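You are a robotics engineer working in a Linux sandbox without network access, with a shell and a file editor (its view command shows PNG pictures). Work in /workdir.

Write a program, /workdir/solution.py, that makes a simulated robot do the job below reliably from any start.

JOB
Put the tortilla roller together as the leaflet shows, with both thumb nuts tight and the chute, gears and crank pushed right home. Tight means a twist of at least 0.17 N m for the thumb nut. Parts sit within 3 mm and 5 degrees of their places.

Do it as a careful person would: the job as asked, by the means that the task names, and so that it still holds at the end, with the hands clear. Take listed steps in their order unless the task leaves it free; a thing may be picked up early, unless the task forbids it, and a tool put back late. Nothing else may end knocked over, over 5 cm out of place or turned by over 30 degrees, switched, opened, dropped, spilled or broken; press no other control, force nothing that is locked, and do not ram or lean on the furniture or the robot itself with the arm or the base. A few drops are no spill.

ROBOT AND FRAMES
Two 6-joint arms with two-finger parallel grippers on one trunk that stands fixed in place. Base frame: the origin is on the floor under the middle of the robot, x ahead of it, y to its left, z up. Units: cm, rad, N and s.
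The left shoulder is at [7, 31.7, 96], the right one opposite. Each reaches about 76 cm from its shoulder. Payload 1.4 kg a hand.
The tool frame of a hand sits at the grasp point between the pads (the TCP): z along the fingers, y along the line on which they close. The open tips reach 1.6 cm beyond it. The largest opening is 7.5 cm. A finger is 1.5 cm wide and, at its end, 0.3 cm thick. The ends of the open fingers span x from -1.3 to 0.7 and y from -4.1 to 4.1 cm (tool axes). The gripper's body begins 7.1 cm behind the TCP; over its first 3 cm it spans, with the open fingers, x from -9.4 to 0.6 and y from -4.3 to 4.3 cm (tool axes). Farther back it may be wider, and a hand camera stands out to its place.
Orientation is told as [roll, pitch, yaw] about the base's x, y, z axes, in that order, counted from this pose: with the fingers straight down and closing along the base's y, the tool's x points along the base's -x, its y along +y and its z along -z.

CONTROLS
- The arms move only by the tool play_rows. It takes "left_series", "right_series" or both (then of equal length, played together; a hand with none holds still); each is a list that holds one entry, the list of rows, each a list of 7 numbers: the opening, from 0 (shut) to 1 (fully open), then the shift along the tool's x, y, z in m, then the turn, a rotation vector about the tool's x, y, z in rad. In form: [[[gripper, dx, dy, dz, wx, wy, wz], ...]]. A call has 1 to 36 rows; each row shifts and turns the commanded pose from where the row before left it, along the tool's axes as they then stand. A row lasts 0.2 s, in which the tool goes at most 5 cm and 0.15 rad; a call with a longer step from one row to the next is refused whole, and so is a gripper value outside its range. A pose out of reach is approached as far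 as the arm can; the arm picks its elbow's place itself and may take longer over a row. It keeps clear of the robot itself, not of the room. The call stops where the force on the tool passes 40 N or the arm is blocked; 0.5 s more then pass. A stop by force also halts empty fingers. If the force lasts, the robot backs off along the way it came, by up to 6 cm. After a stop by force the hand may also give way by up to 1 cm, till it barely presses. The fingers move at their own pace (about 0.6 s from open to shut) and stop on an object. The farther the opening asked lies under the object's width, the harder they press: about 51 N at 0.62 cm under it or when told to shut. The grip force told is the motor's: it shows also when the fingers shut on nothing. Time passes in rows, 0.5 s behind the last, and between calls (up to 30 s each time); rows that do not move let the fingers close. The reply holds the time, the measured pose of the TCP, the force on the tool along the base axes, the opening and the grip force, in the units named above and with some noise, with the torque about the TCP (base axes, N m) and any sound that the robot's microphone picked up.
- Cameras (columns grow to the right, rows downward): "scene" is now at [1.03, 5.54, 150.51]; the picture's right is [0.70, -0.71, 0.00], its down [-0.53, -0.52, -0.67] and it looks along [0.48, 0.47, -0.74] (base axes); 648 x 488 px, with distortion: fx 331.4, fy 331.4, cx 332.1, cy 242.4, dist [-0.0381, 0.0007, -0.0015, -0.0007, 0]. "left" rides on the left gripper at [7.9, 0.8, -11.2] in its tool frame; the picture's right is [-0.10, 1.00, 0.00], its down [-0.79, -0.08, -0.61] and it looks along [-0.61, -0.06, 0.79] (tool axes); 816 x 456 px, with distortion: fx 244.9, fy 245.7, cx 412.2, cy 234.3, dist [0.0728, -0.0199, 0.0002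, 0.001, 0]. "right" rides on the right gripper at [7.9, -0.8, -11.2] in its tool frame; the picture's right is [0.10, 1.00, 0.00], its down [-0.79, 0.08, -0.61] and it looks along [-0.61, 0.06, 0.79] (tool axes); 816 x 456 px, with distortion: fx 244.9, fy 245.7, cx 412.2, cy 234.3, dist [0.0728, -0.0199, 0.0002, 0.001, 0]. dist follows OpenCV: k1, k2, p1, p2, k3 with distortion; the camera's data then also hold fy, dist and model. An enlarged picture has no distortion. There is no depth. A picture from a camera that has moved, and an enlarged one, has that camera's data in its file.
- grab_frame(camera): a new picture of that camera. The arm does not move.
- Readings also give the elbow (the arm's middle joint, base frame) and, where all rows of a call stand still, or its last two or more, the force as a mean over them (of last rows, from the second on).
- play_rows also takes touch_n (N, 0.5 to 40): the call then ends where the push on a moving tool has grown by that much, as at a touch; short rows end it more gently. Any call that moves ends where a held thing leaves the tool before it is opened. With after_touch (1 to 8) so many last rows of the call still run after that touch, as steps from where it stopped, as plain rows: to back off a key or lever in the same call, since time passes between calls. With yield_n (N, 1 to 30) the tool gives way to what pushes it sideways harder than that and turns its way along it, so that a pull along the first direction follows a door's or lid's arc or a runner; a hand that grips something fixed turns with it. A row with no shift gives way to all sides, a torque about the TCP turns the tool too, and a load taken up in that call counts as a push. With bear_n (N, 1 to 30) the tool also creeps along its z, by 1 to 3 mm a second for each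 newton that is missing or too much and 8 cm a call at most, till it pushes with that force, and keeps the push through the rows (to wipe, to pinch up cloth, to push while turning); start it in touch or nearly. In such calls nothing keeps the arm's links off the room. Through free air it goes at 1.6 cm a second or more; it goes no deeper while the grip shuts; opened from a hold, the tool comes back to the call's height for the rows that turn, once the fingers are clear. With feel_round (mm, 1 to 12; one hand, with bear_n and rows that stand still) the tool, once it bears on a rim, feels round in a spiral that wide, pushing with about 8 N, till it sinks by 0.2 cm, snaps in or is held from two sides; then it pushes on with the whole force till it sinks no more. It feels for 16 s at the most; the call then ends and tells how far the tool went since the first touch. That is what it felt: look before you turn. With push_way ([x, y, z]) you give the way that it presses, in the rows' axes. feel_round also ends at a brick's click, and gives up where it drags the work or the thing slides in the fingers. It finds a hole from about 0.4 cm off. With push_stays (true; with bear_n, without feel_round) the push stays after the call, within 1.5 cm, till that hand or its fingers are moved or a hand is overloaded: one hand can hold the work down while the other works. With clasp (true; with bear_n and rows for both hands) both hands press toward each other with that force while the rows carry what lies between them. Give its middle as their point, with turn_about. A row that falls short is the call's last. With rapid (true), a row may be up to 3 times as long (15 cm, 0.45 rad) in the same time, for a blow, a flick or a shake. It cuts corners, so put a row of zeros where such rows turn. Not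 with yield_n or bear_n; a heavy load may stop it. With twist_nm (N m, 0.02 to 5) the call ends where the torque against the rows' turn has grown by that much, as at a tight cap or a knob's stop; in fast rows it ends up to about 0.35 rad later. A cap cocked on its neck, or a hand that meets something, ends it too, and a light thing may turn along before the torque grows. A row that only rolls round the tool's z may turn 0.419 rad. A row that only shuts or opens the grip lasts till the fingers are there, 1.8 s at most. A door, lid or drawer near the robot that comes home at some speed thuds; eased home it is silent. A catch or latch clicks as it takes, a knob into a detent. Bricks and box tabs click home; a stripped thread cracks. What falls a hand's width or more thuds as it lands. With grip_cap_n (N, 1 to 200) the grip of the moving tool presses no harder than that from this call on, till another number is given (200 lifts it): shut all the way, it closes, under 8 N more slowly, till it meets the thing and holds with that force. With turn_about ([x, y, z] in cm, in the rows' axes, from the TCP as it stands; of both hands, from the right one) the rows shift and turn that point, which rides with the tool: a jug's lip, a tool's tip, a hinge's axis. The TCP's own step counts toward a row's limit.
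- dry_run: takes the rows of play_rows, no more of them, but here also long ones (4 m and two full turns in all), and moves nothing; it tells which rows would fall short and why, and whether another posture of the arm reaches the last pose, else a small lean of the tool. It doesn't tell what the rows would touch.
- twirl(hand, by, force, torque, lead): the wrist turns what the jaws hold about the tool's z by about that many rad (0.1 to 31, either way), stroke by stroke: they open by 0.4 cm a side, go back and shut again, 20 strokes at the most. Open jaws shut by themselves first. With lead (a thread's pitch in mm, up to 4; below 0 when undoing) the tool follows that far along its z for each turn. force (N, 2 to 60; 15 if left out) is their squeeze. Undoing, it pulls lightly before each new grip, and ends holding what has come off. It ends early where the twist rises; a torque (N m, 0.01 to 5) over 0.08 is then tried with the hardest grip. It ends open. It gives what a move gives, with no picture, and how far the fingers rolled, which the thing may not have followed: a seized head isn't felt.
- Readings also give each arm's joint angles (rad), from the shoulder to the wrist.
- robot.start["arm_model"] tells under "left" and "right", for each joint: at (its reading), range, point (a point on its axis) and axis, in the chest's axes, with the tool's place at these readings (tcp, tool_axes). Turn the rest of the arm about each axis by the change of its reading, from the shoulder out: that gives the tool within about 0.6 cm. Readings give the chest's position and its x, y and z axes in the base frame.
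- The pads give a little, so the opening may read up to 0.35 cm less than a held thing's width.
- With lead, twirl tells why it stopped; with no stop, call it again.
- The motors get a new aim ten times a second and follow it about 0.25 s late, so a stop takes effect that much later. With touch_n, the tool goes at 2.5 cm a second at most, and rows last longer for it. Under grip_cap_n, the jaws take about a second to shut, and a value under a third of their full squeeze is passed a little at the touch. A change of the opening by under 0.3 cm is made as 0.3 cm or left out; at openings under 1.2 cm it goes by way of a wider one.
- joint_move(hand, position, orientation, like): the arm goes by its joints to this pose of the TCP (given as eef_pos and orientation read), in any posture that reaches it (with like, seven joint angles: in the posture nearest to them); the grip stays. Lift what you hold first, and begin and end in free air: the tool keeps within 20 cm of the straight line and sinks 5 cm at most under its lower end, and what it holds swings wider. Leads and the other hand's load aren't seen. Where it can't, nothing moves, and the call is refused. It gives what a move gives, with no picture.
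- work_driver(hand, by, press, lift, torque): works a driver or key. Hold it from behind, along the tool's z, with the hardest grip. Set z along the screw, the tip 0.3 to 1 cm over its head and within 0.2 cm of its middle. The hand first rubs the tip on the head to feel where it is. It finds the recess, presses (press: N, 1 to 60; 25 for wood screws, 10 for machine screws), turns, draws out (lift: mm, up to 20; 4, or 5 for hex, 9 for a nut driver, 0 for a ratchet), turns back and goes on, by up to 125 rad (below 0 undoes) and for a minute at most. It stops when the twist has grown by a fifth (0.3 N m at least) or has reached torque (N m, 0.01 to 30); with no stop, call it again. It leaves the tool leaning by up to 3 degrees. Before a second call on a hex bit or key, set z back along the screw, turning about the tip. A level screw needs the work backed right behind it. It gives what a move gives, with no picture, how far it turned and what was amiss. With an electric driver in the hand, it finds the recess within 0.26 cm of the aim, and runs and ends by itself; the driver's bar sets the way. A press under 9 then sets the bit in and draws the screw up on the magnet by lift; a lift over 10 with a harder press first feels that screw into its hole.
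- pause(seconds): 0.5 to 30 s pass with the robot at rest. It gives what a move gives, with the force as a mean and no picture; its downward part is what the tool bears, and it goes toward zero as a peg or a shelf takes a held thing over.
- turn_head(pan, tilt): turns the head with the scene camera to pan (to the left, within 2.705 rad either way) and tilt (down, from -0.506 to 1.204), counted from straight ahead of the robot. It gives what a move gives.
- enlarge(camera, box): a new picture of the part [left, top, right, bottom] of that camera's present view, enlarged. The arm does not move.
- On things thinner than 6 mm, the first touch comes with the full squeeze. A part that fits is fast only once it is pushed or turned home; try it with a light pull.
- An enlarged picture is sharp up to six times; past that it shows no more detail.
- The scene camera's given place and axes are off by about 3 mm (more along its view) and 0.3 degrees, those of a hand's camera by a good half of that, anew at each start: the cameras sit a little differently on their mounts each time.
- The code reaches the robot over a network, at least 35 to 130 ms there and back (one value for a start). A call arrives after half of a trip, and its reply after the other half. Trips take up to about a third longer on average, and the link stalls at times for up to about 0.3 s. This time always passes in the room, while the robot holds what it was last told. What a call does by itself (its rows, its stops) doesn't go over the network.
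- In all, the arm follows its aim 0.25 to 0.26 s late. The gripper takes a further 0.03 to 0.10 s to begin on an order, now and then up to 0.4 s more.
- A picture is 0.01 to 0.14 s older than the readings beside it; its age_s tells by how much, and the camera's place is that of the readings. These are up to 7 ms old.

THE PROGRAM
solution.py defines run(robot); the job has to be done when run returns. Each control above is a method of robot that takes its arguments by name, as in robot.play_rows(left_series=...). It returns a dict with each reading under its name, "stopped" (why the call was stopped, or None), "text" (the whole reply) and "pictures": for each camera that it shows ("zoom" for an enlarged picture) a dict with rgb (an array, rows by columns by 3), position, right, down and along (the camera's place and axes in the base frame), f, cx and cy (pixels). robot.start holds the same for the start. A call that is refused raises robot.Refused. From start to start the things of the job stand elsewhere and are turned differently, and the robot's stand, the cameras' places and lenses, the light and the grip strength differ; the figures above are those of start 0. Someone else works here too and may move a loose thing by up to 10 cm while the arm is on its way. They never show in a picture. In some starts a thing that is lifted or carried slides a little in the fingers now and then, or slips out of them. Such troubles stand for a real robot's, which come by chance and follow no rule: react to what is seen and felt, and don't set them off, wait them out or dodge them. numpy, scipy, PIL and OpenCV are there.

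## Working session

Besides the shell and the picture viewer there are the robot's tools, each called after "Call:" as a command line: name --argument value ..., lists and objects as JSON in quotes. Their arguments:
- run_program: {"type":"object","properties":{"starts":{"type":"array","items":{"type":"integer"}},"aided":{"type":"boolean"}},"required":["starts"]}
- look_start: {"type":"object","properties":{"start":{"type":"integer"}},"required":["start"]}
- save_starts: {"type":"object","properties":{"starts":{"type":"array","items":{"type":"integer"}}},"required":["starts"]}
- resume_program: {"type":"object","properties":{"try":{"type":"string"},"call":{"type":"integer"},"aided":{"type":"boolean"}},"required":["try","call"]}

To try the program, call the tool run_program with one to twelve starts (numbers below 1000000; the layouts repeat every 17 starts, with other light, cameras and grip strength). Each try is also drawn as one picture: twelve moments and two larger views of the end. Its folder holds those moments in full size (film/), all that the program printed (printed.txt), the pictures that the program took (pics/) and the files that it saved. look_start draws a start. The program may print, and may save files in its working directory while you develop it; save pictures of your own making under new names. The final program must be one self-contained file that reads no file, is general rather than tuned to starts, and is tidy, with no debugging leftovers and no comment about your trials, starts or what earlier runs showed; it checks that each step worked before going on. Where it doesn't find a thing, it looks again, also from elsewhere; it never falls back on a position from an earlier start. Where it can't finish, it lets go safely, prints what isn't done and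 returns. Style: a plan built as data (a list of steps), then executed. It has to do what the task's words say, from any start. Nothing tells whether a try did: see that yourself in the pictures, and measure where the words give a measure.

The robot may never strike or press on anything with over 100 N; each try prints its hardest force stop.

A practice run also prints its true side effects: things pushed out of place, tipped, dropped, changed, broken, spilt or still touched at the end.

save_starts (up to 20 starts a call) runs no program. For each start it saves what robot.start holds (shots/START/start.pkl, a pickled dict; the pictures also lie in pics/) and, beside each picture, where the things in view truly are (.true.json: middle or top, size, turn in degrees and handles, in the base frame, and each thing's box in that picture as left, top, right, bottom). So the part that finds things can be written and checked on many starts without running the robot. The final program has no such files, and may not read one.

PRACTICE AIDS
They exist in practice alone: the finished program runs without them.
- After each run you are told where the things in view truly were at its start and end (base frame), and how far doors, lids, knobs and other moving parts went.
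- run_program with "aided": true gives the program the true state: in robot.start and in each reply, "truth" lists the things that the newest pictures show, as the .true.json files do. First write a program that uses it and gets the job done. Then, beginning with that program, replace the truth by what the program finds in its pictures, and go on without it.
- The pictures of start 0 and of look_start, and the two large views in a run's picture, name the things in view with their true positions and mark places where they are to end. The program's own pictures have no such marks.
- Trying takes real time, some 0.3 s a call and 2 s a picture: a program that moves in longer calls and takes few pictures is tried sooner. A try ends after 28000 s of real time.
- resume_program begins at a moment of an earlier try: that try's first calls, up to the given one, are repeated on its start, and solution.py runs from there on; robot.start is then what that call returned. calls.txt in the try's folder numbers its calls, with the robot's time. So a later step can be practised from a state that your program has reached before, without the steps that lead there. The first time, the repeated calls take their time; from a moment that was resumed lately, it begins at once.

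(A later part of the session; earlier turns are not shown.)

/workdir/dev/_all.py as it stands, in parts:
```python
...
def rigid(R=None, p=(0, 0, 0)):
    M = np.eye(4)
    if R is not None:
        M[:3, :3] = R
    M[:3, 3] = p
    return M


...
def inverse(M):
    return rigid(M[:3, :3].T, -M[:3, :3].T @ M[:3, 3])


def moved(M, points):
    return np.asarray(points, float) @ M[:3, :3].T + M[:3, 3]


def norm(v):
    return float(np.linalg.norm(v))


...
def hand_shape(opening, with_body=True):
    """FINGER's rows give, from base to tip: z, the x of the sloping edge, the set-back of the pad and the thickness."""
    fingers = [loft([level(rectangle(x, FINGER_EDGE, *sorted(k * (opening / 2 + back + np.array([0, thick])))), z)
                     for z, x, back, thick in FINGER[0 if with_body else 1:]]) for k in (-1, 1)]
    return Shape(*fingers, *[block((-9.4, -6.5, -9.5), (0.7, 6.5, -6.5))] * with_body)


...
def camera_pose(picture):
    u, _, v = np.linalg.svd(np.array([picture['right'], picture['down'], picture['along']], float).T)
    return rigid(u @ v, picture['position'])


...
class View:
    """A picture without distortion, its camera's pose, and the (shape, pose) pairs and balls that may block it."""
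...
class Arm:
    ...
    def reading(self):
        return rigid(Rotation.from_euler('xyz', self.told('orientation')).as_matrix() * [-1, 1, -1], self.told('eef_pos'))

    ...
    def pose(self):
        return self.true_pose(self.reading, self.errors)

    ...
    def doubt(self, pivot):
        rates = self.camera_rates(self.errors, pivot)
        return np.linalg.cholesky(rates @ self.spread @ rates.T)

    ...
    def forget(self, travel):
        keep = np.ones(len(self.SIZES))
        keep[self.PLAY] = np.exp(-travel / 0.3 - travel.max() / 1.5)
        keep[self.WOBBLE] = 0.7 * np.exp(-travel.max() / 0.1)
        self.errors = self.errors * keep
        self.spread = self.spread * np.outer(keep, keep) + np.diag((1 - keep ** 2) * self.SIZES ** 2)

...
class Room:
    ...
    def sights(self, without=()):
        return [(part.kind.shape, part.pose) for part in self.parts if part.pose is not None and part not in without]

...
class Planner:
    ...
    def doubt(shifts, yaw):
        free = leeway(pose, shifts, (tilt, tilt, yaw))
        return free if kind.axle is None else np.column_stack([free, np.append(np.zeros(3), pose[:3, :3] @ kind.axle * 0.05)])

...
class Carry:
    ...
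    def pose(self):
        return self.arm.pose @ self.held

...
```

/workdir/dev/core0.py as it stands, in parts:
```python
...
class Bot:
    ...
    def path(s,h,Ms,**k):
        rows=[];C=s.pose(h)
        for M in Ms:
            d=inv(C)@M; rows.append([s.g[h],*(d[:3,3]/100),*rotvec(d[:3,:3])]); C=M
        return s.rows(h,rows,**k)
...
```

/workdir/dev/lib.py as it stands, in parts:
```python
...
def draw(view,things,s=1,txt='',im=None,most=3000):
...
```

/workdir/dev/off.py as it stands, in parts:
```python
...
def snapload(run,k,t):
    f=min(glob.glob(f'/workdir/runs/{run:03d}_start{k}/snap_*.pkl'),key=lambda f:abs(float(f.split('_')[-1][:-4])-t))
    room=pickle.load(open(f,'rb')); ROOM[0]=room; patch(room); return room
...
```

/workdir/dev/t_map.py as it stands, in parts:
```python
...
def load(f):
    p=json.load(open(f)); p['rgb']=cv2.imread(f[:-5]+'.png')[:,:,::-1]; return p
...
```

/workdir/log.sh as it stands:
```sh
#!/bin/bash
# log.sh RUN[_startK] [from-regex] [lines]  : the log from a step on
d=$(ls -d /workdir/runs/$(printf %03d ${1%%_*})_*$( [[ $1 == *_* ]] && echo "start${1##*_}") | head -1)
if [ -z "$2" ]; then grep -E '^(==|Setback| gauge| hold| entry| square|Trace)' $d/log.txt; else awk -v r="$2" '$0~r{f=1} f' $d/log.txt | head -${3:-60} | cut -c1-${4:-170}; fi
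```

```bash
cd /workdir; cat src/d_vision.py
```

```text
# ---------------------------------------------------------------- fitting shapes to pictures

def camera_pose(picture):
    u, _, v = np.linalg.svd(np.array([picture['right'], picture['down'], picture['along']], float).T)
    return rigid(u @ v, picture['position'])


def behind_balls(spots, centres, radii):
    """Which spots the balls hide from the origin."""
    ranges = np.linalg.norm(spots, axis=1, keepdims=True)
    along = spots / ranges @ centres.T
    return (((centres ** 2).sum(1) - along ** 2 < radii ** 2) & (along < ranges) & (along > 0)).any(1)


class View:
    """A picture without distortion, its camera's pose, and the (shape, pose) pairs and balls that may block it."""

    def __init__(self, picture, pose=None, blocked_by=()):
        self.pose = camera_pose(picture) if pose is None else pose
        self.blocked_by, self.balls = list(blocked_by), None
        self.focal = np.array([picture['f'], picture.get('fy', picture['f'])], float)
        self.centre = np.array([picture['cx'], picture['cy']], float)
        rgb = np.ascontiguousarray(picture['rgb'])
        if 'dist' in picture:
            K = np.array([[self.focal[0], 0, self.centre[0]], [0, self.focal[1], self.centre[1]], [0, 0, 1]])
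            maps = cv2.initUndistortRectifyMap(K, np.array(picture['dist'], float), None, K, rgb.shape[1::-1], cv2.CV_32FC1)
            rgb = cv2.remap(rgb, *maps, cv2.INTER_CUBIC, borderMode=cv2.BORDER_REPLICATE)
        self.rgb = rgb
        self.size = np.array(rgb.shape[1::-1])
        self.smooth = cv2.GaussianBlur(rgb.astype(np.float32), (0, 0), 0.7)
        opponents = np.float32([[0.5, 0.5, 0.5], [1.3, -1.3, 0], [0.6, 0.6, -1.2]])
        self.tones = cv2.transform(np.sqrt(self.smooth + 8) * 22, opponents)
        self.slopes, self.paints = {}, {}

    def paint(self, name):
        """How far each pixel has this paint's colour, from 0 to 1."""
        if name not in self.paints:
            red, green, blue = cv2.split(cv2.GaussianBlur(self.smooth, (0, 0), 0.7) + 4)
            greenness, warmth = (green - red) / (green + red), (red - blue) / (red + blue)
            share = {'green': (greenness - 0.05) / 0.07, 'brass': (warmth - 0.25) / 0.12, 'gold': (warmth - 0.5) / 0.12,
                     'pale': np.minimum((0.35 - warmth) / 0.1, (0.1 - greenness) / 0.05), 'any': np.ones_like(red)}[name]
            self.paints[name] = np.clip(share, 0, 1)
        return self.paints[name]

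    def pixels(self, spots):
        return spots[..., :2] / np.maximum(spots[..., 2:], 0.1) * self.focal + self.centre

    def project(self, points):
        return self.pixels(moved(inverse(self.pose), points))

    def on_plane(self, pixels, height):
        flat = (np.asarray(pixels, float) - self.centre) / self.focal
        rays = np.concatenate([flat, np.ones_like(flat[..., :1])], -1) @ self.pose[:3, :3].T
        return self.pose[:3, 3] + rays * (height - self.pose[2, 3]) / rays[..., 2:]

    def shows(self, pixels, border=0):
        return ((pixels >= border) & (pixels <= self.size - 1 - border)).all(-1)

    def unbounded(self):
        """The same view with nothing in the way."""
        view = copy.copy(self)
        view.blocked_by, view.balls = [], None
        return view

    def stencil(self, paint, size):
        """The same view, showing nothing but the patches of this paint, with gaps of `size` pixels closed."""
        view, disc = copy.copy(self), cv2.getStructuringElement(cv2.MORPH_ELLIPSE, (int(size) | 1,) * 2)
        patches = cv2.morphologyEx(self.paint(paint), cv2.MORPH_CLOSE, disc)
        view.tones, view.slopes = cv2.merge([cv2.GaussianBlur(patches, (0, 0), size / 8) * 60] * 3), {}
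        return view

    def edge_maps(self, step, paint):
        """How clearly an edge of this paint runs through each pixel, for eight directions, at one pixel in `step`."""
        if (step, paint) not in self.slopes:
            small, painted = (cv2.resize(image, None, fx=1 / step, fy=1 / step, interpolation=cv2.INTER_AREA)
                              for image in (self.tones, self.paint(paint)))
            gx, gy = (cv2.Sobel(small, cv2.CV_32F, *way, scale=1 / 8) for way in ((1, 0), (0, 1)))
            xx, yy, xy = (gx * gx).sum(2), (gy * gy).sum(2), (gx * gy).sum(2)
            size = np.sqrt(xx + yy) + 1e-6
            strength = size ** 2 / (size ** 2 + 7 ** 2) * cv2.dilate(painted, np.ones((3, 3), np.uint8))
            maps = [strength * np.maximum(((xx - yy) * np.cos(a) + 2 * xy * np.sin(a)) / size ** 2, 0) ** 3
                    for a in np.arange(8) * np.pi / 4]
            maps = [cv2.GaussianBlur(m, (0, 0), 0.8) - cv2.GaussianBlur(m, (0, 0), 5) for m in np.float32(maps)]
            self.slopes[step, paint] = np.pad(np.array(maps), ((0, 0), (1, 1), (1, 1)))
        return self.slopes[step, paint]


class Outline:
    """The visible edge spots of a shape in one view, and the picture's edges near them."""

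    def __init__(self, shape, pose, view, most=700):
        self.view, self.paints, self.to_camera = view, shape.paints, inverse(view.pose)
        M = self.to_camera @ pose
        edges, share = shape.edge_spots(M, view, most)
        spots = moved(M, shape.on_edges(edges, share)[0])
        clear = ~shape.hides(M, spots)
        for other, place in view.blocked_by:
            clear[clear] = ~other.hides(self.to_camera @ place, spots[clear])
        if view.balls is not None:
            clear &= ~behind_balls(spots, moved(self.to_camera, view.balls[0]), view.balls[1])
        self.edges, self.share = edges[clear], share[clear]
        self.painted = shape.painted[self.edges]
        self.points, ways = shape.on_edges(self.edges, self.share)
        self.pixels = self.at(pose)
        along = view.pixels(moved(M, self.points + ways * 0.01)) - self.pixels
        self.along = along / np.maximum(np.linalg.norm(along, axis=1, keepdims=True), 1e-12)
        self.across = self.along[:, ::-1] * [1, -1]
        self.ways = np.round(np.arctan2(self.across[:, 1], self.across[:, 0]) * 8 / np.pi).astype(int) % 8

    def at(self, pose):
        return self.view.pixels(moved(self.to_camera @ pose, self.points))

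    def agreement(self, pixels, step):
        """The mean edge strength under the spots, for a stack of places of them."""
        cell = np.floor((pixels + 0.5) / step).astype(int) + 1
        total = 0
        for k, paint in enumerate(self.paints):
            maps, own = self.view.edge_maps(step, paint), self.painted == k
            columns, rows = np.clip(cell[..., own, 0], 0, maps.shape[2] - 1), np.clip(cell[..., own, 1], 0, maps.shape[1] - 1)
            total = total + maps[self.ways[own], rows, columns].sum(-1)
        return total / max(len(self.ways), 1)

    def search(self, reach):
        """Finds the strongest few edges across each spot."""
        steps = np.arange(-reach - 2, reach + 3, dtype=np.float32)
        line = self.pixels[:, None] + self.across[:, None] * steps[:, None]
        profile = sum(cv2.remap(self.view.tones, np.float32(line + self.along[:, None] * k), None, cv2.INTER_LINEAR,
                                borderMode=cv2.BORDER_REPLICATE) for k in (-3, -1.5, 0, 1.5, 3)) / 5
        slope = np.linalg.norm(profile[:, 2:] - profile[:, :-2], axis=2) / 2
        before, here, after = slope[:, :-2], slope[:, 1:-1], slope[:, 2:]
        painted = np.choose(self.painted[:, None], [cv2.remap(self.view.paint(name), np.float32(line), None, cv2.INTER_LINEAR)
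                                                    for name in self.paints])
        peaks = np.where((here > before) & (here >= after) & (here > 2.5), here, 0) * np.maximum(painted[:, :-4], painted[:, 4:])
        places = steps[2:-2] + 0.5 * (before - after) / np.minimum(before - 2 * here + after, -1e-6)
        best = np.argsort(-peaks, axis=1)[:, :4]
        peaks = np.take_along_axis(peaks, best, 1)
        self.offsets = np.where(peaks > 0, np.take_along_axis(places, best, 1), 1e3)
        self.strengths = peaks ** 2 / (peaks ** 2 + 7 ** 2) * np.sqrt(peaks / np.maximum(peaks[:, :1], 1e-6))

    def support(self):
        """How strong an edge runs right through each spot, from 0 to 1."""
        self.search(3)
        return (self.strengths * np.exp(-0.5 * (self.offsets / 0.9) ** 2)).max(1)

    def slide(self, pose):
        return ((self.at(pose) - self.pixels) * self.across).sum(1)

    def pull(self, slide, blur):
        """How far each spot should slide to meet its edge, and how surely."""
        apart = self.offsets - slide[:, None]
        likely = self.strengths * np.exp(-0.5 * (apart / blur) ** 2)
        total = likely.sum(1) + 1e-9
        return (likely * apart).sum(1) / total, total / (total + 0.1)


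def leeway(pose, shifts, turns, axes=None):
    """The twists (columns, one sigma each) by which a pose may be wrong, along the given axes."""
    axes = np.eye(3) if axes is None else axes[:3, :3]
    return np.block([[axes * np.broadcast_to(shifts, 3), np.zeros((3, 3))],
                     [np.zeros((3, 3)), axes * np.broadcast_to(turns, 3)]])


class Fit:
    """The pose of a shape that best meets the edges in the views, starting from a guess.
    `match` is the share of its outline that is met, `weakest` that share in the direction where it is least."""

    def __init__(self, shape, guess, views, doubt, reach=None, pivot=None, most=700):
        self.shape, self.guess, self.views, self.doubt, self.most = shape, guess, views, doubt, most
        self.pivot = moved(guess, (shape.low + shape.high) / 2) if pivot is None else pivot
        self.state, self.firmness = np.zeros(doubt.shape[1]), np.eye(doubt.shape[1])
        self.match, self.weakest, self.count = 0.0, 0.0, 0
        if reach is None:
            scale = max(view.focal[0] / norm(view.pose[:3, 3] - self.pivot) for view in views)
            reach = 3 * scale * max(np.linalg.norm(doubt[:3], 2), np.linalg.norm(doubt[3:], 2) * norm(shape.high - shape.low) / 4)
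        for step, needed, span in ((8, 70, 200), (4, 24, 70), (2, 7, 16)):
            if reach > needed:
                self.sweep(min(reach, span), step)
                reach = 2.5 * step
        for span, blurs in ((10, (5, 4, 3)), (6, (2.5, 2, 1.5)), (3, (1.2, 1, 0.8))):
            if span <= max(reach, 3) * 2:
                self.settle(span, blurs)
        self.pose = self.pose_at(self.state)
        self.spread = doubt @ np.linalg.inv(self.firmness) @ doubt.T

    def pose_at(self, state):
        return nudge(self.doubt @ state, self.pivot) @ self.guess

    def outlines(self, most):
        found = [Outline(self.shape, self.pose_at(self.state), view, most) for view in self.views]
        return [outline for outline in found if len(outline.points) >= 8]

    def nudged(self):
        return [self.pose_at(self.state + step) for step in np.eye(len(self.state)) * 1e-3]

    def sweep(self, reach, step):
        """Tries the three ways in which the doubt moves the outline most, on a grid."""
        outlines = self.outlines(250)
        if not outlines:
            return
        rates = [np.stack([o.at(pose) - o.pixels for pose in self.nudged()], -1) * 1e3 for o in outlines]
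        stacked = np.concatenate(rates).reshape(-1, len(self.state))
        _, sizes, ways = np.linalg.svd(stacked, full_matrices=False)
        sizes = sizes[:3] / np.sqrt(len(stacked) / 2)
        spans = [np.arange(-n, n + 1) * step / size for size in sizes for n in [int(min(reach, 3.5 * size) / step)]]
        grid = np.stack(np.meshgrid(*spans), -1).reshape(-1, len(spans))
        states = grid[(grid ** 2).sum(1) < 14] @ ways[:len(spans)]
        score = sum(o.agreement(o.pixels + np.einsum('nak,gk->gna', rate, states, optimize=True), step) * len(o.points)
                    for o, rate in zip(outlines, rates))
        self.state = self.state + states[np.argmax(score * np.exp(-0.02 * ((states + self.state) ** 2).sum(1)))]

    def settle(self, span, blurs):
        outlines = self.outlines(self.most)
        self.count = sum(len(o.points) for o in outlines)
        if not outlines:
            return
        for outline in outlines:
            outline.search(span)
        rates = np.concatenate([np.stack([o.slide(pose) for pose in self.nudged()], 1) * 1e3 for o in outlines])
        worth = np.concatenate([np.full(len(o.points), min(0.4, 120 / len(o.points))) for o in outlines])
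        for blur in np.repeat(blurs, 3):
            pose = self.pose_at(self.state)
            pull, sure = (np.concatenate(x) for x in zip(*(o.pull(o.slide(pose), blur) for o in outlines)))
            weighted = rates.T * sure * worth / max(blur / 2, 0.6) ** 2
            self.firmness = weighted @ rates + np.eye(len(self.state))
            self.state = self.state + 1.3 * np.linalg.solve(self.firmness, weighted @ pull - self.state)
        across = np.concatenate([o.across for o in outlines])
        self.match = float(sure.mean())
        self.weakest = np.linalg.eigvals(np.linalg.solve(across.T @ across + np.eye(2), across.T * sure @ across)).real.min()
```

```bash
cd /workdir; cat src/f_room.py; grep -n 'FRAME' src/c_models.py
```

```text
# ---------------------------------------------------------------- the room, and ways through it

class Trouble(Exception):
    """Something went otherwise than planned."""


class Part:
    def __init__(self, kind, pose=None):
        self.kind, self.pose, self.slot, self.perched = kind, pose, None, False

    @property
    def solids(self):
        return placed(self.kind.solids, self.pose)

    @property
    def centre(self):
        return moved(self.pose, self.kind.middle)

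    def corners(self, border=0.0):
        return moved(self.pose, corners(self.kind.shape.low - border, self.kind.shape.high + border))


ROBOT_SOLIDS = [box((-20, -41, 0), (16, 41, 89)), rod(8, 89, 160, (-1, 0))]
WORKTOP = [box((-60, -26, -5), (60, 60, -0.3)), box((-80, -80, -74), (-46.4, 60, 120)), box((54, -60, -74), (90, 60, 18))]
BACKDROP = [box((-32, 0, 0), (32, 20, 32), shift(0, 14, 0) @ turn(X, -20 * DEG))]


class Room:
    """Where the frame, the parts and the arms are; `hands` are the arms that are ready for work. It also recalls
    which kinds may have toppled, where each was sought in vain, and the tool poses at which a hold has failed."""

    def __init__(self, link):
        self.link, self.head, self.arms = link, Head(link), [Arm(link, name) for name in SIDES]
        self.frame, self.board, self.leaflet = None, Part(BOARD), Part(LEAFLET)
        self.parts = [self.leaflet, self.board, *map(Part, (CHUTE, HOPPER, PLAIN, FORMING, CRANK, BAR, BAR, GEAR, GEAR, NUT, NUT))]
        self.hands, self.carry, self.done = [], None, set()
        self.toppled, self.missed_at, self.poor_holds = set(), collections.defaultdict(list), []

    def part_in(self, slot):
        return next((part for part in self.parts if part.slot == slot.name), None)

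    def ground(self, point):
        on_board = self.board.pose is not None and (np.abs(moved(inverse(self.board.pose), point))[:2] < BOARD.shape.high[:2]).all()
        return TABLE + BOARD_TOP * on_board

    def obstacles(self, arm, without=(), more=()):
        solids = ROBOT_SOLIDS + list(more)
        if self.frame is not None:
            solids = solids + placed(WORKTOP + FRAME_SOLIDS + BACKDROP * (self.leaflet.pose is None), self.frame)
        solids = solids + [solid for part in self.parts if part.pose is not None and part not in without for solid in part.solids]
        return Obstacles(solids + [solid for other in self.arms if arm not in (None, other) for solid in other.solids()])

    def sights(self, without=()):
        return [(part.kind.shape, part.pose) for part in self.parts if part.pose is not None and part not in without]

    def arm_balls(self):
        balls = [arm.silhouette(arm.angles, arm.opening) for arm in self.arms]
        return np.vstack([centres for centres, _ in balls]), np.concatenate([radii for _, radii in balls]) + 0.25

    def scene(self, points, without=(), least=0.17):
        """A scene picture of these points that knows what stands in the way."""
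        view = self.head.look(points, least)
        view.blocked_by, view.balls = self.sights(without), self.arm_balls()
        return view


def clearance(arm, angles, opening, obstacles, load=None, far=2.0, margin=0.0):
    """The least gap between the obstacles and the arm with its load (points in the tool's axes), for a stack of angles.
    All but the fingers count as thicker by the margin."""
    centres, radii = arm.balls(angles, opening)
    radii = radii + margin * (radii >= 1.4)
    least = np.minimum(*((obstacles.distance(centres[..., some, :], far + radii[some].max()) - radii[some]).min(-1)
                         for some in (radii < 1.4, radii >= 1.4)))
    if load is not None:
        tools = links(arm.side, angles)[-1]
        points = load @ np.swapaxes(tools[..., :3, :3], -1, -2) + tools[..., None, :3, 3]
        least = np.minimum(least, obstacles.distance(points, far).min(-1))
    return least


def raised(arm, angles, up, back):
    """Joint angles with the hand higher and nearer, and leaning forward as far as the wrist needs it."""
    outward = np.array([np.cos(angles[0]), np.sin(angles[0]), 0])
    pose = shift(*(up * Z - back * outward)) @ links(arm.side, angles)[-1]
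    options = angles_for(arm.side, np.array([turn(np.cross(outward, Z), lean, pose[:3, 3]) @ pose for lean in np.arange(12) * 0.08]))
    return list(options[arm.slack(options) > 0.04][:1])


def shortest(nodes, free):
    """The shortest way from the first of these joint angles to the second by free straight ways between them, or None."""
    lengths = np.linalg.norm((np.array(nodes)[:, None] - np.array(nodes)) * JOINT_LEVERS, axis=2) + 3
    proven = np.zeros(lengths.shape, bool)
    while (before := dijkstra(lengths, indices=1, return_predecessors=True)[1])[0] >= 0:
        way = [0]
        while way[-1] != 1:
            way.append(before[way[-1]])
        for a, b in zip(way, way[1:]):
            if not proven[a, b] and not free(nodes[a], nodes[b]):
                lengths[a, b] = lengths[b, a] = np.inf
                break
            proven[a, b] = proven[b, a] = True
        else:
            return [nodes[k] for k in way]
    return None


def roam(arm, start, end, free):
    """Grows a tree of free ways from either end till the two meet. Returns the joint angles on the way between."""
    trees, chance = ([[start]], [[end]]), np.random.default_rng(0)
    for k in range(1500):
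        own, other = trees[k % 2], trees[1 - k % 2]
        way = own[int(len(own) * chance.random() ** 0.5)]
        step = way[-1] + chance.normal(size=6) * chance.choice([1.5, 4, 9]) / JOINT_LEVERS
        if arm.slack(step) > 0.04 and free(way[-1], step):
            own.append(way + [step])
            for rest in (min(other, key=lambda rest: norm((rest[-1] - step) * JOINT_LEVERS)), other[-1]):
                if free(step, rest[-1]):
                    return own[-1][1:] + rest[1:]
    return []


def route(arm, start, end, opening, obstacles, load=None, gap_wanted=1.8):
    """A short list of joint angles from start to end with free straight ways between them, or None."""
    ends = np.array([start, end])
    room_at_ends = np.minimum(clearance(arm, ends, opening, obstacles, load), gap_wanted)
    centres_at_ends = arm.balls(ends, opening)[0]

    def free(a, b):
        angles = np.linspace(a, b, int(norm((b - a) * JOINT_LEVERS) / 1.2) + 3)
        away = np.linalg.norm(arm.balls(angles, opening)[0][:, None, 0] - centres_at_ends[:, 0], axis=2)
        needed = np.minimum((room_at_ends - 0.1 - 0.3 * np.abs(room_at_ends) + 0.15 * away).min(1), gap_wanted)
        return (clearance(arm, angles, opening, obstacles, load) >= needed).all()

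    nodes = list(angles_for(arm.side, links(arm.side, ends)[-1] @ shift(z=-6)))
    for angles in (start, end, (start + end) / 2):
        for up, back in ((2, 0), (5, 0), (9, 0), (14, 0), (20, 4), (2, 5), (8, 7), (14, 12), (24, 15)):
            nodes += raised(arm, angles, up, back)
    nodes = [start, end] + [angles for angles in nodes if arm.slack(angles) > 0.04 and free(angles, angles)]
    return shortest(nodes, free) or shortest(nodes + roam(arm, start, end, free), free)
183:FRAME, FRAME_SOLIDS = frame_shape(), frame_solids()
```

```bash
cd /workdir; cat > dev/st1.py <<'E'
import re,glob,numpy as np
rows=[]
for f in sorted(glob.glob('/workdir/runs/0[45][0-9]_*/log.txt')):
    step=''
    for l in open(f):
        if l.startswith('=='): step=l[3:40]
        m=re.match(r'\s+fit#(\d+) frame m=(\S+) w=(\S+) n=(\d+) d=\[(.*?)\] \[(.*?)\]',l)
        if m and not step.startswith(('find','learn')):
            d=np.array(m[5].split(),float); r=np.array(m[6].split(),float)
            rows.append((f.split('/')[3],int(m[1]),step,float(m[2]),float(m[3]),int(m[4]),np.linalg.norm(d),np.linalg.norm(r)))
A=np.array([r[3:] for r in rows]); A=A[A[:,3]+A[:,4]>0.1]; print(len(A))
for lo,hi in ((0,.2),(.2,.3),(.3,.4),(.4,.5),(.5,.6),(.6,1)):
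    B=A[(A[:,1]>=lo)&(A[:,1]<hi)&(A[:,0]>=.5)&(A[:,2]>=120)]
    print(lo,hi,len(B),np.percentile(B[:,3],[50,90,99,100]).round(2) if len(B) else '',np.percentile(B[:,0],[5,50]).round(2) if len(B) else '')
print('rejected',((A[:,0]<.5)|(A[:,2]<120)).sum())
for r in rows:
    if r[3]>=.5 and r[5]>=120 and (r[6]>0.7 or r[4]<.36): print(r[:6],round(r[6],2),round(r[7],1))
E
python dev/st1.py | head -90; cat dev/off.py | head -40; cat dev/x23.py
```

```text
4316
0 0.2 1 [0.94 0.94 0.94 0.94] [0.55 0.55]
0.2 0.3 14 [0.14 0.43 0.55 0.56] [0.52 0.57]
0.3 0.4 22 [0.42 0.73 0.79 0.8 ] [0.51 0.6 ]
0.4 0.5 79 [0.16 0.34 0.53 0.57] [0.53 0.59]
0.5 0.6 1113 [0.14 0.26 0.65 1.06] [0.59 0.65]
0.6 1 2987 [0.13 0.33 0.6  1.29] [0.69 0.78]
rejected 100
('042_start11', 13, 'set the chute on the base (call 31, t', 0.82, 0.8, 430) 0.71 0.8
('042_start13', 425, 'start a thumb nut on the left stud (c', 0.7, 0.58, 315) 1.06 1.2
('042_start13', 547, 'start a thumb nut on the left stud (c', 0.79, 0.68, 430) 0.95 1.1
('042_start13', 613, 'start a thumb nut on the left stud AF', 0.8, 0.68, 433) 0.98 1.0
('042_start13', 732, 'start a thumb nut on the left stud AF', 0.73, 0.6, 349) 1.07 1.6
('042_start13', 853, 'start a thumb nut on the left stud AF', 0.66, 0.51, 315) 0.99 1.4
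('042_start13', 973, 'start a thumb nut on the left stud AF', 0.71, 0.58, 327) 0.85 1.0
('042_start13', 1039, 'start a thumb nut on the left stud AF', 0.55, 0.17, 339) 0.94 1.6
('042_start13', 1159, 'start a thumb nut on the left stud AF', 0.73, 0.63, 348) 0.98 1.2
('042_start13', 1279, 'start a thumb nut on the left stud AF', 0.71, 0.56, 314) 0.87 1.1
('042_start13', 1398, 'start a thumb nut on the left stud AF', 0.71, 0.58, 325) 0.8 1.0
('042_start13', 1464, 'start a thumb nut on the left stud AF', 0.53, 0.37, 376) 0.74 1.4
('042_start13', 1584, 'start a thumb nut on the left stud AF', 0.67, 0.56, 315) 0.79 1.0
('042_start13', 1705, 'start a thumb nut on the left stud AF', 0.72, 0.6, 321) 0.84 1.2
('042_start3', 298, 'put a gear on the plain roller (call ', 0.65, 0.33, 498) 0.48 0.7
('045_start12', 145, 'put a bearing bar on the left wall AF', 0.55, 0.2, 137) 0.18 1.1
('045_start9', 168, 'start a thumb nut on the left stud (c', 0.6, 0.27, 219) 0.35 1.0
('047_start16', 284, 'put a gear on the plain roller (call ', 0.63, 0.34, 472) 0.24 0.6
('047_start16', 286, 'put a gear on the plain roller (call ', 0.6, 0.31, 478) 0.04 0.1
('047_start16', 288, 'put a gear on the plain roller (call ', 0.55, 0.27, 494) 0.08 0.2
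('047_start16', 293, 'put a gear on the plain roller (call ', 0.51, 0.26, 504) 0.13 0.1
('047_start2', 260, 'tighten the right thumb nut (call 447', 0.59, 0.55, 423) 0.71 0.5
('047_start2', 298, 'put a gear on the plain roller (call ', 0.63, 0.21, 443) 0.09 0.3
('047_start4', 137, 'put a bearing bar on the left wall (c', 0.8, 0.78, 460) 0.7 0.8
('047_start4', 498, 'put the crank on the forming roller (', 0.65, 0.55, 381) 0.86 1.5
('047_start7', 160, 'put a bearing bar on the right wall (', 0.51, 0.32, 238) 0.64 1.5
('047_start8', 342, 'put a gear on the forming roller (cal', 0.59, 0.28, 484) 0.26 0.6
('047_start8', 345, 'put a gear on the forming roller (cal', 0.61, 0.3, 522) 0.15 0.5
('047_start8', 347, 'put a gear on the forming roller (cal', 0.55, 0.25, 502) 0.02 0.2
('049_start17', 132, 'put a bearing bar on the left wall (c', 0.75, 0.66, 536) 0.7 0.5
('049_start18', 218, 'start a thumb nut on the right stud (', 0.76, 0.68, 545) 0.97 1.5
('049_start18', 286, 'put a gear on the plain roller (call ', 0.66, 0.32, 428) 0.05 0.3
('049_start18', 291, 'put a gear on the plain roller (call ', 0.59, 0.27, 456) 0.14 0.1
('049_start18', 298, 'put a gear on the plain roller (call ', 0.53, 0.22, 508) 0.11 0.1
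('049_start18', 301, 'put a gear on the plain roller (call ', 0.62, 0.29, 595) 0.13 0.5
('049_start25', 137, 'put a bearing bar on the left wall (c', 0.74, 0.58, 470) 0.74 1.2
('049_start25', 292, 'tighten the right thumb nut (call 364', 0.64, 0.63, 417) 0.71 0.6
('049_start26', 33, 'set the chute on the base (call 70, t', 0.86, 0.83, 476) 0.75 1.1
('049_start26', 160, 'put a bearing bar on the right wall (', 0.69, 0.61, 660) 0.9 0.6
('049_start27', 272, 'start a thumb nut on the right stud A', 0.78, 0.77, 461) 1.2 1.8
('049_start27', 280, 'start a thumb nut on the right stud A', 0.79, 0.64, 257) 1.2 2.2
('053_start19', 229, 'start a thumb nut on the left stud AF', 0.69, 0.64, 550) 0.79 1.4
('053_start28', 13, 'set the chute on the base (call 35, t', 0.82, 0.81, 436) 0.82 1.2
('053_start28', 343, 'put a gear on the forming roller (cal', 0.6, 0.31, 509) 0.15 0.3
('053_start28', 346, 'put a gear on the forming roller (cal', 0.54, 0.25, 502) 0.16 0.1
('053_start28', 349, 'put a gear on the forming roller (cal', 0.52, 0.24, 509) 0.11 0.2
('053_start29', 233, 'tighten the left thumb nut (call 299,', 0.59, 0.39, 429) 0.8 1.1
('053_start29', 237, 'tighten the left thumb nut (call 299,', 0.64, 0.31, 786) 0.39 0.9
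('053_start29', 250, 'tighten the left thumb nut AFTER SETB', 0.59, 0.39, 414) 0.71 0.5
('053_start29', 254, 'tighten the left thumb nut AFTER SETB', 0.65, 0.31, 759) 0.5 0.9
('053_start29', 266, 'tighten the left thumb nut AFTER SETB', 0.58, 0.36, 458) 0.74 0.7
('053_start29', 270, 'tighten the left thumb nut AFTER SETB', 0.6, 0.28, 809) 0.46 0.7
('053_start29', 286, 'tighten the left thumb nut AFTER SETB', 0.59, 0.28, 788) 0.56 1.2
('053_start30', 184, 'start a thumb nut on the left stud (c', 0.66, 0.64, 361) 0.77 1.5
('053_start30', 283, 'tighten the right thumb nut (call 446', 0.73, 0.71, 362) 0.81 0.9
('053_start31', 324, 'push the rear gear home (call 460, t=', 0.74, 0.51, 459) 0.74 4.4
('053_start33', 217, 'start a thumb nut on the right stud (', 0.83, 0.82, 625) 1.29 1.6
('053_start34', 201, 'start a thumb nut on the left stud AF', 0.69, 0.63, 177) 0.71 0.1
from full import *
def snapload(run,k,t):
    f=min(glob.glob(f'/workdir/runs/{run:03d}_start{k}/snap_*.pkl'),key=lambda f:abs(float(f.split('_')[-1][:-4])-t))
    room=pickle.load(open(f,'rb')); ROOM[0]=room; patch(room); return room
def closest(room,arm,angles,opening,without=(),n=4,load=None):
    c,r=arm.balls(angles,opening); out=[]
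    if load is not None: c=moved(links(arm.side,angles)[-1],load); r=np.zeros(len(c))
    groups={'robot':ROBOT_SOLIDS,'worktop':placed(WORKTOP,room.frame),'frame':placed(FRAME_SOLIDS,room.frame),**{f'{p.kind.name}{i}':p.solids for i,p in enumerate(room.parts) if p.pose is not None and p not in without},**{o.name:o.solids() for o in room.arms if o is not arm}}
    for g,s in groups.items():
        d=Obstacles(s).distance(c,9.)-r; k=d.argmin(); out.append((round(d[k],2),g,k,(HAND[k,:4].round(1).tolist() if k<len(HAND) and load is None else ''),moved(inverse(room.frame),c[k]).round(1).tolist()))
    for o in sorted(out)[:n]: print('   ',o)
from off import *
import json
room=snapload(49,22,1325.5); arm=room.hands[0]
def pic(run,k,n):
    d=json.load(open(f'/workdir/runs/{run:03d}_start{k}/pics/{n:03d}_zoom.json')); d['rgb']=cv2.imread(f'/workdir/runs/{run:03d}_start{k}/pics/{n:03d}_zoom.png')[:,:,::-1]; return d
fs=sorted(glob.glob('/workdir/runs/049_start22/pics/*zoom.json'))
eye=moved(arm.reading,arm.eye)
c=[(round(norm(np.array(json.load(open(f))['position'])-eye),2),f[-13:]) for f in fs[-60:]]
print(sorted(c)[:5])
n=int(sorted(c)[0][1][:3])
part=[p for p in room.parts if p.kind is GEAR and p.slot is None][0]
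Arm.look=lambda self,pts,least=.17: View(pic(49,22,n),self.pose@self.mount,[(hand_shape(self.opening),self.pose)])
os.chdir('/tmp')
print(R(part.pose))
v=refit(room,arm,part); print(R(part.pose),part.pose[:3,0])
cv2.imwrite('/workdir/pics/v.png',draw(v,[(GEAR.shape,part.pose)]))
```

```bash
cd /workdir; ./log.sh 53_29 'start a thumb nut on the left' 60 190 | grep -n 'frame\|call\|==' | tail -22; cat > dev/x24.py <<'E'
from off import *
import json
room=snapload(53,29,518); arm=room.arms[0]
d='/workdir/runs/053_start29/pics/'
print(sorted(os.listdir(d))[-8:]); 
print(open('/workdir/runs/053_start29/calls.txt').read().split('\n')[298:304])
E
cd dev; python x24.py | cut -c1-1500
```

```text
14:   call285 left {} p=[37.94, 34.28, 76.07] f=[0.3, -0.1, 0.1] tq=[-0.02, -0.03, 0.01] o=2.24 g=50.2  
16:   call286 left {} p=[37.94, 34.35, 77.46] f=[-0.6, 0.3, -1.3] tq=[-0.02, 0.02, -0.02] o=2.24 g=49.6  
19:   call288 left {} p=[58.99, 25.82, 90.83] f=[-3.5, -0.3, -1.0] tq=[-0.01, 0.04, -0.01] o=2.24 g=49.9  
20:   fit#218 frame m=0.76 w=0.73 n=490 d=[ 0.12  0.05 -0.11] [ 0.1 -0.2  0.1] 0.2s
23:   call290 left {} p=[59.25, 25.9, 89.88] f=[-3.1, 0.2, 0.3] tq=[-0.03, 0.03, -0.02] o=2.24 g=50.2  
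24:   fit#220 frame m=0.79 w=0.76 n=488 d=[-0.   -0.02 -0.01] [ 0.  -0.1 -0. ] 0.2s
27:   call292 left {} p=[59.18, 25.9, 89.04] f=[-0.1, -0.4, 1.0] tq=[-0.04, 0.02, -0.01] o=2.24 g=50.1  
28:   fit#222 frame m=0.80 w=0.78 n=470 d=[-0.05 -0.17  0.01] [-0.  -0.1 -0.2] 0.2s
31:   call294 left {} p=[59.13, 26.53, 88.99] f=[-6.4, -2.5, -1.7] tq=[0.16, -0.08, 0.04] o=2.24 g=50.0  
32:   fit#224 frame m=0.83 w=0.81 n=570 d=[-0.03  0.01 -0.02] [-0.4  0.2  0.1] 0.2s
36:   call296 left {} p=[59.27, 26.64, 89.05] f=[-2.8, -0.1, -0.7] tq=[0.0, -0.02, 0.02] o=3.04 g=0.0  
37:   call297 left {} p=[58.47, 27.8, 91.7] f=[-1.9, -0.9, -1.4] tq=[0.0, -0.05, 0.06] o=3.04 g=0.1  
38:   call298 left {} p=[19.47, 39.52, 102.22] f=[1.6, 0.1, 0.8] tq=[0.03, -0.06, 0.0] o=3.04 g=0.0  
39:   fit#226 frame m=0.71 w=0.67 n=577 d=[-0.01 -0.    0.01] [-0. -0. -0.] 0.2s
47:== tighten the left thumb nut (call 299, t=518, real 858)
48:   call300 left {} p=[59.42, 25.07, 90.56] f=[-6.2, 3.8, -0.2] tq=[-0.01, -0.01, 0.01] o=3.43 g=0.1  
49:   fit#233 frame m=0.59 w=0.39 n=429 d=[ 0.01 -0.77 -0.22] [-1.1 -0.  -0.3] 0.2s
53:   call303 left {} p=[59.54, 25.28, 92.48] f=[-6.4, 3.1, -0.5] tq=[-0.02, -0.07, 0.01] o=3.43 g=0.0  
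54:   fit#237 frame m=0.64 w=0.31 n=786 d=[-0.04 -0.36  0.15] [ 0.5 -0.4 -0.6] 0.1s
58:   call306 left {} p=[59.42, 25.51, 94.61] f=[-1.3, 0.1, 0.0] tq=[0.02, -0.01, 0.03] o=3.43 g=0.1  
59:   call307 left {} p=[19.9, 39.14, 102.32] f=[2.0, -0.2, 1.9] tq=[-0.03, 0.04, 0.07] o=3.43 g=0.0  
60:   fit#241 frame m=0.71 w=0.67 n=572 d=[ 0. -0. -0.] [-0. -0. -0.] 0.2s
['405_zoom.json', '405_zoom.png', '408_zoom.json', '408_zoom.png', '409_scene.json', '409_scene.png', '410_zoom.json', '410_zoom.png']
['299 518.2 s enlarge', '300 522.9 s play_rows', '301 523.0 s enlarge', '302 523.3 s enlarge', '303 525.4 s play_rows', '304 525.4 s enlarge']
```

```bash
cd /workdir/dev; cat >> off.py <<'E'
def pic_of(run,k,call):
    """the zoom picture that this call took"""
    import json
    d=f'/workdir/runs/{run:03d}_start{k}/'; T=pickle.load(open(d+'times.pkl','rb'))
    n=sum('zoom' in t[3] for t in T[:call]); f=sorted(glob.glob(d+'pics/*_zoom.json'))[n-1]
    p=json.load(open(f)); p['rgb']=cv2.imread(f[:-4]+'png')[:,:,::-1]; return p
def stand_at(room,arm,p):
    """sets the readings to those of the picture, roughly (the given mount is taken from the start)"""
    cam=camera_pose(p); side=arm.side
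    if not hasattr(arm,'given'): raise SystemExit('need arm.given')
    M=cam@inverse(arm.given); old=arm.angles
    room.link.readings[arm.name+'_eef_pos']=M[:3,3]; room.link.readings[arm.name+'_orientation']=Rotation.from_matrix(M[:3,:3]*[-1,1,-1]).as_euler('xyz')
    arm.forget(np.abs(arm.angles-old)*1.2)
def given(room,run,k):
    import json
    for a in room.arms:
        s=json.load(open(f'/workdir/runs/{run:03d}_start{k}/pics/000_{a.name}.json')) if os.path.exists(f'/workdir/runs/{run:03d}_start{k}/pics/000_{a.name}.json') else None
        a.given=rigid(np.array([[-.1*a.side,1,0],[-.79,-.08*a.side,-.61],[-.61,-.06*a.side,.79]]).T,a.eye); u,_,v=np.linalg.svd(a.given[:3,:3]); a.given[:3,:3]=u@v
        a.given[:3,:3]=a.mount[:3,:3]
E
ls ../runs/053_start29/pics | head -8; ls ../runs/053_start29/pics/*zoom.json | wc -l; python - <<'E'
import pickle
T=pickle.load(open('/workdir/runs/053_start29/times.pkl','rb')); print(sum('zoom' in t[3] for t in T), len(T))
E
cat > x24.py <<'E'
from off import *
room=snapload(53,29,518); arm=room.arms[0]; given(room,53,29)
os.chdir('/tmp')
p=pic_of(53,29,301); stand_at(room,arm,p); print(arm.reading[:3,3]); room.link.readings['left_opening']=3.43
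view=View(p,arm.pose@arm.mount,[(hand_shape(arm.opening),arm.pose)]); view.blocked_by+=room.sights()
pivot=moved(room.frame,(0,0,8)); D=1.5*arm.doubt(pivot); print(np.sqrt(np.diag(D@D.T)))
ims=[draw(view,[(FRAME,room.frame)])]
for reach in (None,20,6):
    f=Fit(FRAME,room.frame,[view],D,reach=reach,pivot=pivot,most=1200); print(norm(f.state)); ims.append(draw(view,[(FRAME,f.pose)]))
cv2.imwrite('/workdir/pics/v.png',np.vstack([np.hstack(ims[:2]),np.hstack(ims[2:])]))
E
python x24.py
```

```text
000_left.json
000_left.png
000_right.json
000_right.png
000_scene.json
000_scene.png
002_scene.json
002_scene.png
183
183 371
[59.372 25.098 90.436]
[0.303 0.261 0.301 0.01  0.013 0.009]
   fit#1 frame m=0.79 w=0.76 n=365 d=[-0.13  0.08 -0.27] [ 0.6  0.3 -0.3] 0.3s
1.801245279746646
   fit#2 frame m=0.79 w=0.74 n=363 d=[-0.14  0.07 -0.27] [ 0.6  0.4 -0.4] 0.1s
1.7688784836987883
   fit#3 frame m=0.82 w=0.78 n=363 d=[-0.11  0.   -0.18] [ 0.3  0.3 -0.2] 0.1s
1.2199790247600586
```

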